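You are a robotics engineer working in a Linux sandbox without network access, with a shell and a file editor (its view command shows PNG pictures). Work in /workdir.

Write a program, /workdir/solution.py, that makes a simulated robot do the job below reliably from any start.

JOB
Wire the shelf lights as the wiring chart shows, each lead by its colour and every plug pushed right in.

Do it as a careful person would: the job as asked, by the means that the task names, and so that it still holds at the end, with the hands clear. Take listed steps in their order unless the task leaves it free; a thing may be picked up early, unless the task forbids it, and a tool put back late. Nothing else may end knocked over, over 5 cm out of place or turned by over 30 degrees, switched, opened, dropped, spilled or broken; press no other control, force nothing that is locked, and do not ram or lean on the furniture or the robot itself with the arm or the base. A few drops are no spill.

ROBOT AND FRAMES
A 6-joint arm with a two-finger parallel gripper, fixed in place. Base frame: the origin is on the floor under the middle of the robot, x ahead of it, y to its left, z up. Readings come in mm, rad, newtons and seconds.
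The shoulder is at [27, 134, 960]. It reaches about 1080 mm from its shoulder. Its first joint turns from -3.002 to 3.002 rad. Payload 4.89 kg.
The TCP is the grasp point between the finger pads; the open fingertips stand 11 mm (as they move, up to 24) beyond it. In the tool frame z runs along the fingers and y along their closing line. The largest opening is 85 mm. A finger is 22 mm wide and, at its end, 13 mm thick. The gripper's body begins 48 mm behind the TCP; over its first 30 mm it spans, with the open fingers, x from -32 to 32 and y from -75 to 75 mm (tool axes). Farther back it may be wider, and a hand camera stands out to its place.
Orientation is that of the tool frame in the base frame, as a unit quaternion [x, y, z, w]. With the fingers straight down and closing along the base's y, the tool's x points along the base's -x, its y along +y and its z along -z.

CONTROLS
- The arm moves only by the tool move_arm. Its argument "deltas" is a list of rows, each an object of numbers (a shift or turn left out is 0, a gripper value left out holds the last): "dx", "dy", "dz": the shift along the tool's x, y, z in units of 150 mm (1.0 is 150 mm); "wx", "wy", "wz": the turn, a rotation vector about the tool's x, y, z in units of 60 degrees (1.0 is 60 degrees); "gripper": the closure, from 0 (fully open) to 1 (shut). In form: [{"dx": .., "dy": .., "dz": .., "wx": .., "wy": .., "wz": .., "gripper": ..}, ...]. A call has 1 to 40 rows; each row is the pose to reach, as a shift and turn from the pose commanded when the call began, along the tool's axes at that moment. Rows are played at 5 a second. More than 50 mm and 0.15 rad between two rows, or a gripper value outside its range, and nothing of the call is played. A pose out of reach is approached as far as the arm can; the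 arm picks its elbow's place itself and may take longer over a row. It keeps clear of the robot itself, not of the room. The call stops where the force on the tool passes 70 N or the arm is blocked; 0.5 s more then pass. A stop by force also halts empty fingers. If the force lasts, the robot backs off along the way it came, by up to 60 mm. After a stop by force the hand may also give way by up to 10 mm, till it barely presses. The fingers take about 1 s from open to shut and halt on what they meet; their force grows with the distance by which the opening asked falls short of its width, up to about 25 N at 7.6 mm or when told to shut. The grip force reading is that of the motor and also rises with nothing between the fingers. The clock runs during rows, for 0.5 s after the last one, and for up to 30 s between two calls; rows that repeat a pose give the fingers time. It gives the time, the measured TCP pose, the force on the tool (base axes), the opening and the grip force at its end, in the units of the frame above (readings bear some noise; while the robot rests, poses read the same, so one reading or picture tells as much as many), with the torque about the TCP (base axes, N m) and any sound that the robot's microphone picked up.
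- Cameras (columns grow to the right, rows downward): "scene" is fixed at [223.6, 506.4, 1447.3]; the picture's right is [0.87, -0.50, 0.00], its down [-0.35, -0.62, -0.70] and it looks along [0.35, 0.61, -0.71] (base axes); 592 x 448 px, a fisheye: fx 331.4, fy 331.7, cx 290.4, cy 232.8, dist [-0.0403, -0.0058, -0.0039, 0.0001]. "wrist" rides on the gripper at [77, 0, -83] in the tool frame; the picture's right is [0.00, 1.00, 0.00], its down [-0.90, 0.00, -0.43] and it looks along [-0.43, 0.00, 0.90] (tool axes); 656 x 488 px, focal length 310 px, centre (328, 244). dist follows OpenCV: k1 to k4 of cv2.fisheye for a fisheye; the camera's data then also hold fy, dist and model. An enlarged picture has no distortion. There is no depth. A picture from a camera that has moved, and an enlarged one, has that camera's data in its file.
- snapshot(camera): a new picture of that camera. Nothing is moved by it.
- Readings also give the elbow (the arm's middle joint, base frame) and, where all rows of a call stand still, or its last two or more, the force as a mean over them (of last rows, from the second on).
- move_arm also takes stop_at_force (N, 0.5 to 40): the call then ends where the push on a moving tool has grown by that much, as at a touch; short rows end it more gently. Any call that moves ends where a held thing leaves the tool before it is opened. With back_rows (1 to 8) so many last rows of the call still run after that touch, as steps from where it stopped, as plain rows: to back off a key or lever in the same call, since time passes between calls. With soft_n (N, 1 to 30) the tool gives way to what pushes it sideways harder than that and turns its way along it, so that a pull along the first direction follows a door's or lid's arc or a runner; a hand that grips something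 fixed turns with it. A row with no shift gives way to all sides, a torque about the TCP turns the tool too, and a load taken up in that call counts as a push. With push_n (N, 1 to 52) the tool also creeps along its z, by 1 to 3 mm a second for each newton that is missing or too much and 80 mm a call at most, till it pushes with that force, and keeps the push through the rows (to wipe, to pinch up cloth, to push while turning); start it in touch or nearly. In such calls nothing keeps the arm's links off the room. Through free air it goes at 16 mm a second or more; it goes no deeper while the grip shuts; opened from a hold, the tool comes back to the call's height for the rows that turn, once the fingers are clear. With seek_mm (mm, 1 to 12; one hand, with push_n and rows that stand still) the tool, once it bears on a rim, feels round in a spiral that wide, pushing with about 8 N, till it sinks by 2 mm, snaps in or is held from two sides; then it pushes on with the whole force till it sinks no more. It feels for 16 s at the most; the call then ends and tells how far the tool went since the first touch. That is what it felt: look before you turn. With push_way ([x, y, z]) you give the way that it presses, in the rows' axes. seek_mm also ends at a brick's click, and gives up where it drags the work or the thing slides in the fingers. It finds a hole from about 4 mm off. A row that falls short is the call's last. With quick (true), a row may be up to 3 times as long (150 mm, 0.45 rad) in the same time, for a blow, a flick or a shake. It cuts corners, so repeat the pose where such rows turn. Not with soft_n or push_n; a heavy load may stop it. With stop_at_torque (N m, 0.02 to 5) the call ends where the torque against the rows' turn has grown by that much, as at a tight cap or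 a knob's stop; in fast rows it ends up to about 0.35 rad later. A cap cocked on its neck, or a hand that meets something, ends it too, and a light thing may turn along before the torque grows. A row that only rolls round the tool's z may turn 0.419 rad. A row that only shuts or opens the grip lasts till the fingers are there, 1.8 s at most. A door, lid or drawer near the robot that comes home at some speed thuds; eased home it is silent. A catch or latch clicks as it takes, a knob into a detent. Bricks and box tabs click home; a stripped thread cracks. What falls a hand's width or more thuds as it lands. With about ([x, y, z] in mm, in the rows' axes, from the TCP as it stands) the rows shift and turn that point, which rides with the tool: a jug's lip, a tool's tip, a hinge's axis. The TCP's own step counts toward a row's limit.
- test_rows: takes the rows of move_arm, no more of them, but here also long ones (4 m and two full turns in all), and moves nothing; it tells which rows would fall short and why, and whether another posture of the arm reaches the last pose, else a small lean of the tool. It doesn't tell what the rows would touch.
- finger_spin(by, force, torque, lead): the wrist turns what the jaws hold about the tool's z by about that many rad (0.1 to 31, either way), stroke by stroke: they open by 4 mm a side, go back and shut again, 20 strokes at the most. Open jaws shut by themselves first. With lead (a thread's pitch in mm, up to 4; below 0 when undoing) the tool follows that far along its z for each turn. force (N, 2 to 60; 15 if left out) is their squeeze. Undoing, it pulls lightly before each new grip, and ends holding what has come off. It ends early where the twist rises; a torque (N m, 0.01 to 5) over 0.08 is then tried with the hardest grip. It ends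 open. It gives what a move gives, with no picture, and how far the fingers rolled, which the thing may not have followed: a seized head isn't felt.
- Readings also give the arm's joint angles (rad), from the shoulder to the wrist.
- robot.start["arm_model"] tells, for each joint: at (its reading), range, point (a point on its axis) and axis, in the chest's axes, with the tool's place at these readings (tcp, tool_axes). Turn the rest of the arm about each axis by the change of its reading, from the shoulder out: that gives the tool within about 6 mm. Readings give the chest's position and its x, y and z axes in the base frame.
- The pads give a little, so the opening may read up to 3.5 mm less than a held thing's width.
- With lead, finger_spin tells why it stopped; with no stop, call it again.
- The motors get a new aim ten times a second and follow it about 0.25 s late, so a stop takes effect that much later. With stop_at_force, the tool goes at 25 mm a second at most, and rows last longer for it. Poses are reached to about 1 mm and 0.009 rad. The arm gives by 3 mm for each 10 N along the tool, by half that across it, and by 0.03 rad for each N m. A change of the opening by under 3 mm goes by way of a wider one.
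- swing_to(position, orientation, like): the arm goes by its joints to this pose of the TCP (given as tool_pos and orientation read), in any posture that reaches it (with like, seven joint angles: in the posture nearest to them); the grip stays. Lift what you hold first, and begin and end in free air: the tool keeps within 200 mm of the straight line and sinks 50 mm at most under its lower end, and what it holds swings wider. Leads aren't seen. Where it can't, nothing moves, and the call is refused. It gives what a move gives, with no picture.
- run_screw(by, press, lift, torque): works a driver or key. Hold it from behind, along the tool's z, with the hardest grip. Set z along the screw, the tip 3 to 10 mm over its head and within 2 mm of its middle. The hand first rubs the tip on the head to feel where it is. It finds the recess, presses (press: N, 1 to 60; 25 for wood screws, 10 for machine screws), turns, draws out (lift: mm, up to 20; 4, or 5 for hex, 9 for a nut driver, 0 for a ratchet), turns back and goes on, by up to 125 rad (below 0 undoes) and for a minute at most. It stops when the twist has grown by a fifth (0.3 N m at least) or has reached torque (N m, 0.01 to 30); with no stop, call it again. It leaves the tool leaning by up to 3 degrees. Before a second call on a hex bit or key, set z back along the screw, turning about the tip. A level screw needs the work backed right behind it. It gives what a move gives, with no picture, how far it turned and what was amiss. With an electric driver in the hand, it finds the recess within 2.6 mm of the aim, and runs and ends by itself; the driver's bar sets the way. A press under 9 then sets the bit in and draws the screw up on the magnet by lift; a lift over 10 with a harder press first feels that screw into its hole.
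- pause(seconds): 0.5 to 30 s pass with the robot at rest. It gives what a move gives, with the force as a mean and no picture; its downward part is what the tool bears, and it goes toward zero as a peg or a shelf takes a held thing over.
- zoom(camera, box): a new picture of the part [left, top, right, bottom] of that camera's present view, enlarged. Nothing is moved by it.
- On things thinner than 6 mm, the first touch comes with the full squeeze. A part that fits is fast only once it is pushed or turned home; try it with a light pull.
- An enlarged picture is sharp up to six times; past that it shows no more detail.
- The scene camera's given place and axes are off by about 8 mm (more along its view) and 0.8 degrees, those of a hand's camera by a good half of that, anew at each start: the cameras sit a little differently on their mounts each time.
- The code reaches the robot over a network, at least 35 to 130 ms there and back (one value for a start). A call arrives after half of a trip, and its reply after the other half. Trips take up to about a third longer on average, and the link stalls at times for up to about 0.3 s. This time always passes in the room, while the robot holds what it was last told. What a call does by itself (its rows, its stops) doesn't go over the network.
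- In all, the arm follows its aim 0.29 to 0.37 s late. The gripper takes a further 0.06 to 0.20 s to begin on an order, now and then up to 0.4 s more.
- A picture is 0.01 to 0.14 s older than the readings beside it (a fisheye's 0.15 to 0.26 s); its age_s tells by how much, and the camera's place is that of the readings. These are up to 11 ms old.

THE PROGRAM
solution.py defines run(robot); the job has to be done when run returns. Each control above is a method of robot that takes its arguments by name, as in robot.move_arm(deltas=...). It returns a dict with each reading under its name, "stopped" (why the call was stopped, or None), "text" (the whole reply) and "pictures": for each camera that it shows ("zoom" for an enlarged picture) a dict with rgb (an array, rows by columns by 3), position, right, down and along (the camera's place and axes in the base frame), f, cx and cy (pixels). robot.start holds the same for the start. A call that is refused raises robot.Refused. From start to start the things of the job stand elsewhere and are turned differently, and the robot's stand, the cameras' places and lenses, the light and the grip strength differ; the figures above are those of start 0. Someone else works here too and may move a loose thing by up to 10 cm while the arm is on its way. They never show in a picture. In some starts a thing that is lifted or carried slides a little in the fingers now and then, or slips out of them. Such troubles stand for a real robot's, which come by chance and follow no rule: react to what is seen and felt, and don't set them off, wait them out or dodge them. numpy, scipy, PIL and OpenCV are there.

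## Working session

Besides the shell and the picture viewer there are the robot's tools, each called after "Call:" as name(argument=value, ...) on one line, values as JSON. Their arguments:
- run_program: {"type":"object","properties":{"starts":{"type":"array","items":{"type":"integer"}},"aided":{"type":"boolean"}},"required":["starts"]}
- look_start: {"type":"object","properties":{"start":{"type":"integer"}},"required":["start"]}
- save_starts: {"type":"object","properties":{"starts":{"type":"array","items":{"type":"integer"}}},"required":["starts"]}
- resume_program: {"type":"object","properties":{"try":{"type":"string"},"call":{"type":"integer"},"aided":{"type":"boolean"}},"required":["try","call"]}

Start 0 reads:
time: 0.0
tool_pos: [517.6, 249.9, 1036.7]
orientation: [0.0, 1.0, 0.0, 0.0]
ft_force: [-0.7, 0.3, 0.4]
moment: [0.0, -0.01, 0.0]
width: 85.1
finger_force: 0.0
joint angles: [0.239, 0.063, 0.0, 1.78, 1.843, 1.571, 0.239]
elbow: [85.6, 15.0, 1383.6]
chest position: [-0.1, -0.0, 960.1]
chest axes: [[1.0, 0.0, 0.0], [0.0, 1.0, 0.0], [0.0, 0.0, 1.0]]
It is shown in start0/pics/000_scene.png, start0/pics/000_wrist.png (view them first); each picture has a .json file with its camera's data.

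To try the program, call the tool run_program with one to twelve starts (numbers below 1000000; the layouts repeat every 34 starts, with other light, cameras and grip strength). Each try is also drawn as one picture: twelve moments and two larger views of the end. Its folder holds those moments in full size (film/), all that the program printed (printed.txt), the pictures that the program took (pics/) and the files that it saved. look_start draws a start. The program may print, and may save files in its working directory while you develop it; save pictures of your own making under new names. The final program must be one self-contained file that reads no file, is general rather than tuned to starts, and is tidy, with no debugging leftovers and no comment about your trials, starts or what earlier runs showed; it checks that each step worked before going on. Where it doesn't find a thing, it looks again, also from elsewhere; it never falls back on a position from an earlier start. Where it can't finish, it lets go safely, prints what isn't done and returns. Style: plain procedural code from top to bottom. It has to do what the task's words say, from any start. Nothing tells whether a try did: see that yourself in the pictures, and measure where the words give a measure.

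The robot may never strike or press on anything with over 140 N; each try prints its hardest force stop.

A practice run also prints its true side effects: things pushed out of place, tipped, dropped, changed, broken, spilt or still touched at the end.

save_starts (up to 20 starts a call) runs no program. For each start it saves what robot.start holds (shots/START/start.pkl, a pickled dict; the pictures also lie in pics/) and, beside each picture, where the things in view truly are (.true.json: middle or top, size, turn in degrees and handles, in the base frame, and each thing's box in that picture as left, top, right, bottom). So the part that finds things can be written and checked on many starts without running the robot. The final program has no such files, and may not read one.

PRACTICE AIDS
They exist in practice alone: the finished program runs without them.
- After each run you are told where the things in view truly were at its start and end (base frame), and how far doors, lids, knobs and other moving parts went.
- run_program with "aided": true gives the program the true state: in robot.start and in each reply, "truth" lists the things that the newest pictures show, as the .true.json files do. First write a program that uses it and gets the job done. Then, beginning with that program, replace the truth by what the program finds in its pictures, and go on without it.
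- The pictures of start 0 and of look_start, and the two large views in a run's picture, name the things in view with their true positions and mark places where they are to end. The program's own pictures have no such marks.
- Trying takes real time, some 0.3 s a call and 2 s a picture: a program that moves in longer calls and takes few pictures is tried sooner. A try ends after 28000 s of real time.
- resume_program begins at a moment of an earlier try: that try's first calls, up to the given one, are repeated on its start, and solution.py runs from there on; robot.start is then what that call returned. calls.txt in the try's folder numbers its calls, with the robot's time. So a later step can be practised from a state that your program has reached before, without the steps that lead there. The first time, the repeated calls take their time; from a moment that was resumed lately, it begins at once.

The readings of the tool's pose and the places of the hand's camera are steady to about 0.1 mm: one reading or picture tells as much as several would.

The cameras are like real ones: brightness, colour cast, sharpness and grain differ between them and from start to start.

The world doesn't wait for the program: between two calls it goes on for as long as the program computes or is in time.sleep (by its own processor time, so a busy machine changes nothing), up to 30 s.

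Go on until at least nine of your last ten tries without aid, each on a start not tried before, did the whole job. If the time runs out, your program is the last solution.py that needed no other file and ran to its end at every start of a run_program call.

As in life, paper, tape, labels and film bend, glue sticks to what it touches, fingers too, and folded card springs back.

```bash
cd /workdir; ls -laR . | head -50; cat start0/pics/*.json; nproc; python3 --version
```

```text
.:
total 16
drwxr-xr-x  4 agent agent 4096 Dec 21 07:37 .
drwxr-xr-x 22 root  root  4096 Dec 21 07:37 ..
drwxr-xr-x  2 agent agent 4096 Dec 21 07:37 pics
drwxr-xr-x  3 agent agent 4096 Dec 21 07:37 start0

./pics:
total 8
drwxr-xr-x 2 agent agent 4096 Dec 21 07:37 .
drwxr-xr-x 4 agent agent 4096 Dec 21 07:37 ..

./start0:
total 12
drwxr-xr-x 3 agent agent 4096 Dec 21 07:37 .
drwxr-xr-x 4 agent agent 4096 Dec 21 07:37 ..
drwxr-xr-x 2 agent agent 4096 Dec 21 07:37 pics

./start0/pics:
total 696
drwxr-xr-x 2 agent agent   4096 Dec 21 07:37 .
drwxr-xr-x 3 agent agent   4096 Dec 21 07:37 ..
-rw-r--r-- 1 agent agent    273 Jan  1  1970 000_scene.json
-rw-r--r-- 1 agent agent 337841 Jan  1  1970 000_scene.png
-rw-r--r-- 1 agent agent    194 Jan  1  1970 000_wrist.json
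-rw-r--r-- 1 agent agent 354475 Jan  1  1970 000_wrist.png
{"position": [223.6, 506.4, 1447.3], "right": [0.8684, -0.4958, 0.0], "down": [-0.3523, -0.6171, -0.7036], "along": [0.3489, 0.611, -0.7106], "f": 331.4, "cx": 290.4, "cy": 232.8, "fy": 331.7, "dist": [-0.0403, -0.0058, -0.0039, 0.0001], "model": "fisheye", "age_s": 0.172}{"position": [441.2, 249.8, 1120.3], "right": [-0.0001, 1.0, 0.0008], "down": [0.9023, -0.0002, 0.4311], "along": [0.4311, 0.0008, -0.9023], "f": 310.4, "cx": 328.0, "cy": 244.0, "age_s": 0.024}2
Python 3.13.15
```

View /workdir/start0/pics/000_scene.png

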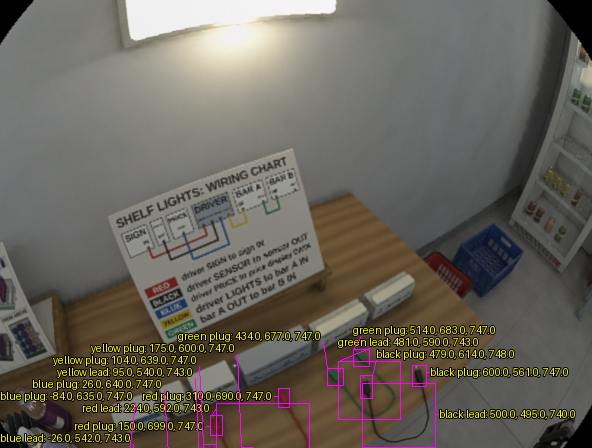

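View /workdir/start0/pics/000_wrist.png

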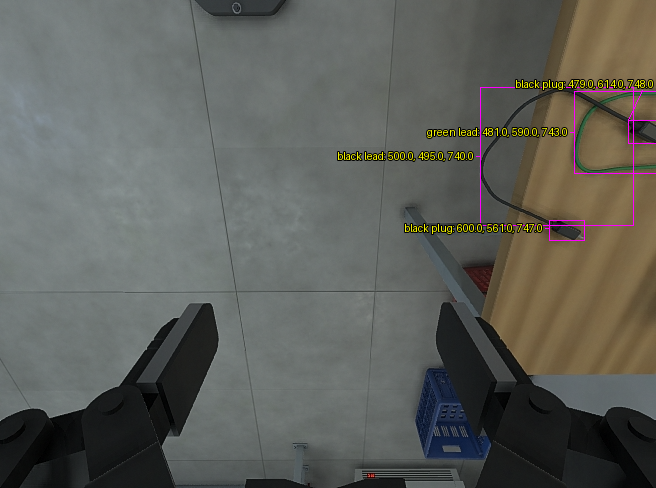

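Call:
save_starts(starts=[0,1,2,3,4,5,6,7,8,9,10,11,12,13,14,15,16,17,18,19])

```text
shots/0: start.pkl, pics/000_scene.true.json, pics/000_wrist.true.json
shots/1: start.pkl, pics/000_scene.true.json, pics/000_wrist.true.json
shots/2: start.pkl, pics/000_scene.true.json, pics/000_wrist.true.json
shots/3: start.pkl, pics/000_scene.true.json, pics/000_wrist.true.json
shots/4: start.pkl, pics/000_scene.true.json, pics/000_wrist.true.json
shots/5: start.pkl, pics/000_scene.true.json, pics/000_wrist.true.json
shots/6: start.pkl, pics/000_scene.true.json, pics/000_wrist.true.json
shots/7: start.pkl, pics/000_scene.true.json, pics/000_wrist.true.json
shots/8: start.pkl, pics/000_scene.true.json, pics/000_wrist.true.json
shots/9: start.pkl, pics/000_scene.true.json, pics/000_wrist.true.json
shots/10: start.pkl, pics/000_scene.true.json, pics/000_wrist.true.json
shots/11: start.pkl, pics/000_scene.true.json, pics/000_wrist.true.json
shots/12: start.pkl, pics/000_scene.true.json, pics/000_wrist.true.json
shots/13: start.pkl, pics/000_scene.true.json, pics/000_wrist.true.json
shots/14: start.pkl, pics/000_scene.true.json, pics/000_wrist.true.json
shots/15: start.pkl, pics/000_scene.true.json, pics/000_wrist.true.json
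shots/16: start.pkl, pics/000_scene.true.json, pics/000_wrist.true.json
shots/17: start.pkl, pics/000_scene.true.json, pics/000_wrist.true.json
shots/18: start.pkl, pics/000_scene.true.json, pics/000_wrist.true.json
shots/19: start.pkl, pics/000_scene.true.json, pics/000_wrist.true.json
```

Call:
look_start(start=1)

```text
time: 0.0
tool_pos: [286.7, 423.8, 1118.1]
orientation: [0.0, 1.0, 0.0, 0.0]
ft_force: [0.1, -1.0, 0.4]
moment: [0.03, -0.01, 0.01]
width: 85.1
finger_force: 0.2
joint angles: [0.798, -0.07, 0.0, 1.702, 1.632, 1.571, 0.798]
elbow: [36.3, -16.0, 1383.3]
chest position: [0.0, -0.1, 960.1]
chest axes: [[1.0, -0.0002, 0.0], [0.0002, 1.0, 0.0], [0.0, 0.0, 1.0]]
pictures: runs/002_start1/pics/000_scene.png, runs/002_start1/pics/000_wrist.png
```

Call:
save_starts(starts=[20,21,22,23,24,25,26,27,28,29,30,31,32,33])

```text
shots/20: start.pkl, pics/000_scene.true.json, pics/000_wrist.true.json
shots/21: start.pkl, pics/000_scene.true.json, pics/000_wrist.true.json
shots/22: start.pkl, pics/000_scene.true.json, pics/000_wrist.true.json
shots/23: start.pkl, pics/000_scene.true.json, pics/000_wrist.true.json
shots/24: start.pkl, pics/000_scene.true.json, pics/000_wrist.true.json
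shots/25: start.pkl, pics/000_scene.true.json, pics/000_wrist.true.json
shots/26: start.pkl, pics/000_scene.true.json, pics/000_wrist.true.json
shots/27: start.pkl, pics/000_scene.true.json, pics/000_wrist.true.json
shots/28: start.pkl, pics/000_scene.true.json, pics/000_wrist.true.json
shots/29: start.pkl, pics/000_scene.true.json, pics/000_wrist.true.json
shots/30: start.pkl, pics/000_scene.true.json, pics/000_wrist.true.json
shots/31: start.pkl, pics/000_scene.true.json, pics/000_wrist.true.json
shots/32: start.pkl, pics/000_scene.true.json, pics/000_wrist.true.json
shots/33: start.pkl, pics/000_scene.true.json, pics/000_wrist.true.json
```

```bash
cd /workdir; ls shots/0 shots/0/pics; cat shots/0/pics/000_scene.true.json; echo; cat shots/0/pics/000_wrist.true.json; python3 -c "
import pickle
d=pickle.load(open('shots/0/start.pkl','rb'))
for k,v in d.items():
    if k!='pictures': print(k,v)
for k,v in d['pictures'].items():
    print(k,{a:(b if a!='rgb' else b.shape) for a,b in v.items()})
"; python3 -c "import cv2,scipy,numpy;print(cv2.__version__,scipy.__version__,numpy.__version__)"; pip list 2>/dev/null; free -g
```

```text
shots/0:
pics
start.pkl

shots/0/pics:
000_scene.json
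000_scene.png
000_scene.true.json
000_wrist.json
000_wrist.png
000_wrist.true.json
{"time_s": 0.0, "things": [{"name": "red lead", "centre": [224.0, 592.0, 743.0], "corners": [[309.0, 667.0, 747.0], [149.0, 676.0, 747.0], [150.0, 567.0, 742.0], [294.0, 565.0, 742.0]], "top_z": 748.0, "box": [216, 403, 309, 478]}, {"name": "red plug", "centre": [150.0, 699.0, 747.0], "size": [15.0, 15.0, 50.0], "yaw": -3.0, "tilt": 90, "foot_top_z": [740.0, 755.0], "box": [210, 415, 222, 435]}, {"name": "red plug", "centre": [310.0, 690.0, 747.0], "size": [15.0, 15.0, 50.0], "yaw": -3.0, "tilt": 90, "foot_top_z": [740.0, 755.0], "box": [278, 388, 289, 407]}, {"name": "black lead", "centre": [500.0, 495.0, 740.0], "corners": [[590.0, 538.0, 748.0], [469.0, 591.0, 748.0], [437.0, 494.0, 741.0], [530.0, 443.0, 731.0]], "top_z": 749.0, "box": [362, 383, 435, 447]}, {"name": "black plug", "centre": [479.0, 614.0, 748.0], "size": [15.0, 15.0, 54.0], "yaw": -23.0, "tilt": 89, "foot_top_z": [740.0, 756.0], "box": [360, 375, 372, 398]}, {"name": "black plug", "centre": [600.0, 561.0, 747.0], "size": [15.0, 15.0, 54.0], "yaw": -23.0, "tilt": 90, "foot_top_z": [740.0, 755.0], "box": [412, 365, 426, 386]}, {"name": "blue lead", "centre": [-26.0, 542.0, 743.0], "corners": [[17.0, 506.0, 742.0], [27.0, 617.0, 747.0], [-83.0, 613.0, 747.0], [-69.0, 506.0, 742.0]], "top_z": 748.0, "box": [131, 464, 211, 538]}, {"name": "blue plug", "centre": [-84.0, 635.0, 747.0], "size": [18.0, 15.0, 49.0], "yaw": 2.0, "tilt": 90, "foot_top_z": [740.0, 755.0], "box": [127, 469, 145, 492]}, {"name": "blue plug", "centre": [26.0, 640.0, 747.0], "size": [18.0, 15.0, 49.0], "yaw": 2.0, "tilt": 90, "foot_top_z": [740.0, 755.0], "box": [168, 455, 186, 477]}, {"name": "yellow lead", "centre": [95.0, 540.0, 743.0], "corners": [[164.0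, 580.0, 747.0], [93.0, 619.0, 747.0], [49.0, 515.0, 742.0], [103.0, 491.0, 742.0]], "top_z": 748.0, "box": [199, 463, 254, 519]}, {"name": "yellow plug", "centre": [104.0, 639.0, 747.0], "size": [15.0, 15.0, 50.0], "yaw": -29.0, "tilt": 90, "foot_top_z": [740.0, 755.0], "box": [203, 444, 216, 466]}, {"name": "yellow plug", "centre": [175.0, 600.0, 747.0], "size": [15.0, 15.0, 50.0], "yaw": -29.0, "tilt": 90, "foot_top_z": [740.0, 755.0], "box": [241, 447, 253, 469]}, {"name": "green lead", "centre": [481.0, 590.0, 743.0], "corners": [[519.0, 556.0, 742.0], [516.0, 661.0, 747.0], [436.0, 654.0, 747.0], [454.0, 547.0, 742.0]], "top_z": 748.0, "box": [338, 361, 400, 419]}, {"name": "green plug", "centre": [434.0, 677.0, 747.0], "size": [15.0, 15.0, 50.0], "yaw": 5.0, "tilt": 90, "foot_top_z": [740.0, 755.0], "box": [327, 368, 343, 385]}, {"name": "green plug", "centre": [514.0, 683.0, 747.0], "size": [15.0, 15.0, 50.0], "yaw": 5.0, "tilt": 90, "foot_top_z": [740.0, 755.0], "box": [353, 349, 369, 366]}]}
{"time_s": 0.0, "things": [{"name": "red lead", "centre": [224.0, 592.0, 743.0], "corners": [[309.0, 667.0, 747.0], [149.0, 676.0, 747.0], [150.0, 567.0, 742.0], [294.0, 565.0, 742.0]], "top_z": 748.0}, {"name": "red plug", "centre": [150.0, 699.0, 747.0], "size": [15.0, 15.0, 50.0], "yaw": -3.0, "tilt": 90, "foot_top_z": [740.0, 755.0]}, {"name": "red plug", "centre": [310.0, 690.0, 747.0], "size": [15.0, 15.0, 50.0], "yaw": -3.0, "tilt": 90, "foot_top_z": [740.0, 755.0]}, {"name": "black lead", "centre": [500.0, 495.0, 740.0], "corners": [[590.0, 538.0, 748.0], [469.0, 591.0, 748.0], [437.0, 494.0, 741.0], [530.0, 443.0, 731.0]], "top_z": 749.0, "box": [480, 87, 633, 225]}, {"name": "black plug", "centre": [479.0, 614.0, 748.0], "size": [15.0, 15.0, 54.0], "yaw": -23.0, "tilt":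 89, "foot_top_z": [740.0, 756.0], "box": [628, 120, 656, 143]}, {"name": "black plug", "centre": [600.0, 561.0, 747.0], "size": [15.0, 15.0, 54.0], "yaw": -23.0, "tilt": 90, "foot_top_z": [740.0, 755.0], "box": [549, 220, 584, 240]}, {"name": "blue lead", "centre": [-26.0, 542.0, 743.0], "corners": [[17.0, 506.0, 742.0], [27.0, 617.0, 747.0], [-83.0, 613.0, 747.0], [-69.0, 506.0, 742.0]], "top_z": 748.0}, {"name": "blue plug", "centre": [-84.0, 635.0, 747.0], "size": [18.0, 15.0, 49.0], "yaw": 2.0, "tilt": 90, "foot_top_z": [740.0, 755.0]}, {"name": "blue plug", "centre": [26.0, 640.0, 747.0], "size": [18.0, 15.0, 49.0], "yaw": 2.0, "tilt": 90, "foot_top_z": [740.0, 755.0]}, {"name": "yellow lead", "centre": [95.0, 540.0, 743.0], "corners": [[164.0, 580.0, 747.0], [93.0, 619.0, 747.0], [49.0, 515.0, 742.0], [103.0, 491.0, 742.0]], "top_z": 748.0}, {"name": "yellow plug", "centre": [104.0, 639.0, 747.0], "size": [15.0, 15.0, 50.0], "yaw": -29.0, "tilt": 90, "foot_top_z": [740.0, 755.0]}, {"name": "yellow plug", "centre": [175.0, 600.0, 747.0], "size": [15.0, 15.0, 50.0], "yaw": -29.0, "tilt": 90, "foot_top_z": [740.0, 755.0]}, {"name": "green lead", "centre": [481.0, 590.0, 743.0], "corners": [[519.0, 556.0, 742.0], [516.0, 661.0, 747.0], [436.0, 654.0, 747.0], [454.0, 547.0, 742.0]], "top_z": 748.0, "box": [574, 91, 656, 173]}, {"name": "green plug", "centre": [434.0, 677.0, 747.0], "size": [15.0, 15.0, 50.0], "yaw": 5.0, "tilt": 90, "foot_top_z": [740.0, 755.0]}, {"name": "green plug", "centre": [514.0, 683.0, 747.0], "size": [15.0, 15.0, 50.0], "yaw": 5.0, "tilt": 90, "foot_top_z": [740.0, 755.0]}]}stopped None
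text time: 0.0
tool_pos: [517.6, 249.9, 1036.7]
orientation: [0.0, 1.0, 0.0, 0.0]
ft_force: [-0.7, 0.3, 0.4]
moment: [0.0, -0.01, 0.0]
width: 85.1
finger_force: 0.0
joint angles: [0.239, 0.063, 0.0, 1.78, 1.843, 1.571, 0.239]
elbow: [85.6, 15.0, 1383.6]
chest position: [-0.1, -0.0, 960.1]
chest axes: [[1.0, 0.0, 0.0], [0.0, 1.0, 0.0], [0.0, 0.0, 1.0]]
time 0.0
tool_pos [517.6, 249.9, 1036.7]
orientation [0.0, 1.0, 0.0, 0.0]
ft_force [-0.7, 0.3, 0.4]
moment [0.0, -0.01, 0.0]
width 85.1
finger_force 0.0
joint angles [0.239, 0.063, 0.0, 1.78, 1.843, 1.571, 0.239]
elbow [85.6, 15.0, 1383.6]
chest position [-0.1, -0.0, 960.1]
chest axes [[1.0, 0.0, 0.0], [0.0, 1.0, 0.0], [0.0, 0.0, 1.0]]
arm_model {'at': [0.23998, 0.06231, 0.0, 1.78093, 1.84324, 1.5708, 0.23981], 'range': [[-2.96706, 2.96706], [-1.65806, 1.95477], [0.0, 0.0], [0.03491, 2.86234], [-1.15192, 4.76475], [-2.96706, 2.96706], [-3.05433, 3.05433]], 'point': [[60.0, 0.0, 0.0], [27.2, 134.0, 0.0], [27.2, 134.0, 0.0], [84.0, 13.1, 424.2], [450.8, 102.8, 318.7], [420.6, 226.2, 318.7], [517.7, 249.9, 218.7]], 'axis': [[0.0, 0.0, 1.0], [-0.2376, 0.9714, 0.0], [0.0, 0.0, 0.0], [-0.2376, 0.9714, 0.0], [0.2376, -0.9714, 0.0], [-0.9714, -0.2376, 0.0], [0.0, 0.0, -1.0]], 'slides': [False, False, False, False, False, False, False], 'tcp': [517.7, 249.9, 76.6], 'tool_axes': [[-1.0, 0.0, 0.0], [0.0, 1.0, 0.0], [0.0, 0.0, -1.0]]}
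scene {'position': array([ 223.6,  506.4, 1447.3]), 'right': array([ 0.8684, -0.4958,  0.    ]), 'down': array([-0.3523, -0.6171, -0.7036]), 'along': array([ 0.3489,  0.611 , -0.7106]), 'f': 331.4, 'cx': 290.4, 'cy': 232.8, 'fy': 331.7, 'dist': array([-0.0403, -0.0058, -0.0039,  0.0001]), 'model': 'fisheye', 'age_s': 0.172, 'rgb': (448, 592, 3)}
wrist {'position': array([ 441.2,  249.8, 1120.3]), 'right': array([-1.e-04,  1.e+00,  8.e-04]), 'down': array([ 9.023e-01, -2.000e-04,  4.311e-01]), 'along': array([ 4.311e-01,  8.000e-04, -9.023e-01]), 'f': 310.4, 'cx': 328.0, 'cy': 244.0, 'age_s': 0.024, 'rgb': (488, 656, 3)}
4.12.0 1.16.1 2.3.5
               total        used        free      shared  buff/cache   available
Mem:               3           0           3           0           0           3
Swap:              0           0           0
```

View /workdir/runs/002_start1/pics/000_scene.png

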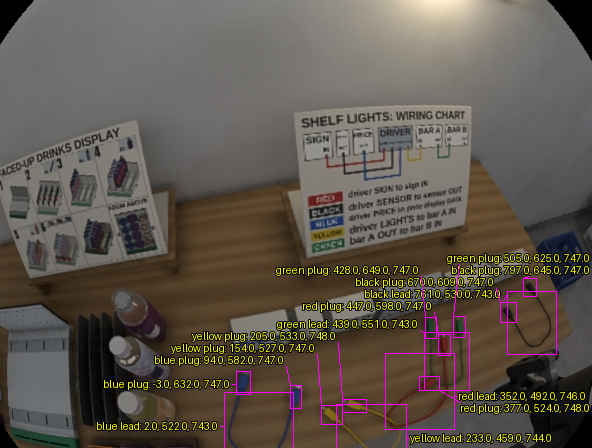

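View /workdir/runs/002_start1/pics/000_wrist.png

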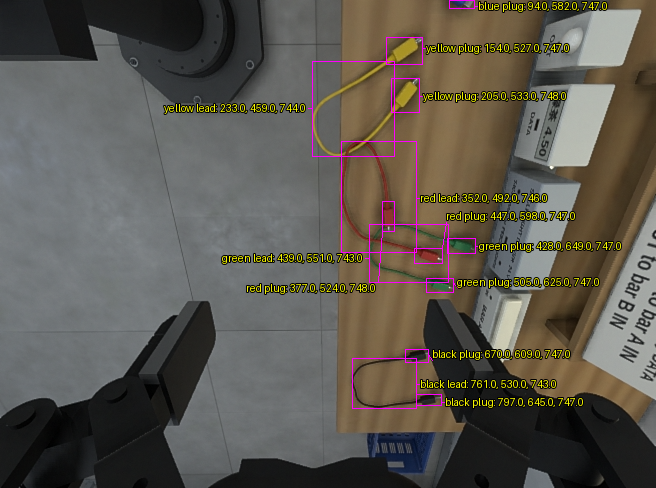

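```bash
cd /workdir; mkdir -p v; cat > mont.py <<'E'
import sys,cv2,numpy as np
def mont(files,out,cols=3,scale=1.0,labels=None):
    ims=[cv2.imread(f) if isinstance(f,str) else f for f in files]
    ims=[cv2.resize(i,None,fx=scale,fy=scale,interpolation=cv2.INTER_AREA if scale<1 else cv2.INTER_CUBIC) for i in ims]
    h=max(i.shape[0] for i in ims);w=max(i.shape[1] for i in ims)
    rows=(len(ims)+cols-1)//cols
    M=np.zeros((rows*h,cols*w,3),np.uint8)
    for k,i in enumerate(ims):
        i=i.copy()
        if labels: cv2.putText(i,str(labels[k]),(5,20),0,0.6,(0,255,255),2)
        M[k//cols*h:k//cols*h+i.shape[0],k%cols*w:k%cols*w+i.shape[1]]=i
    cv2.imwrite(out,M)
if __name__=='__main__':
    mont(sys.argv[4:],sys.argv[1],int(sys.argv[2]),float(sys.argv[3]),[f.split('/')[-1] for f in sys.argv[4:]])
E
python3 -c "
from mont import *
for g in range(4):
    r=list(range(g*9,min(34,g*9+9)))
    mont([f'shots/{i}/pics/000_scene.png' for i in r],f'v/sc{g}.png',3,1.0,r)
    mont([f'shots/{i}/pics/000_wrist.png' for i in r],f'v/wr{g}.png',3,0.9,r)
"
```

```text
(no output)
```

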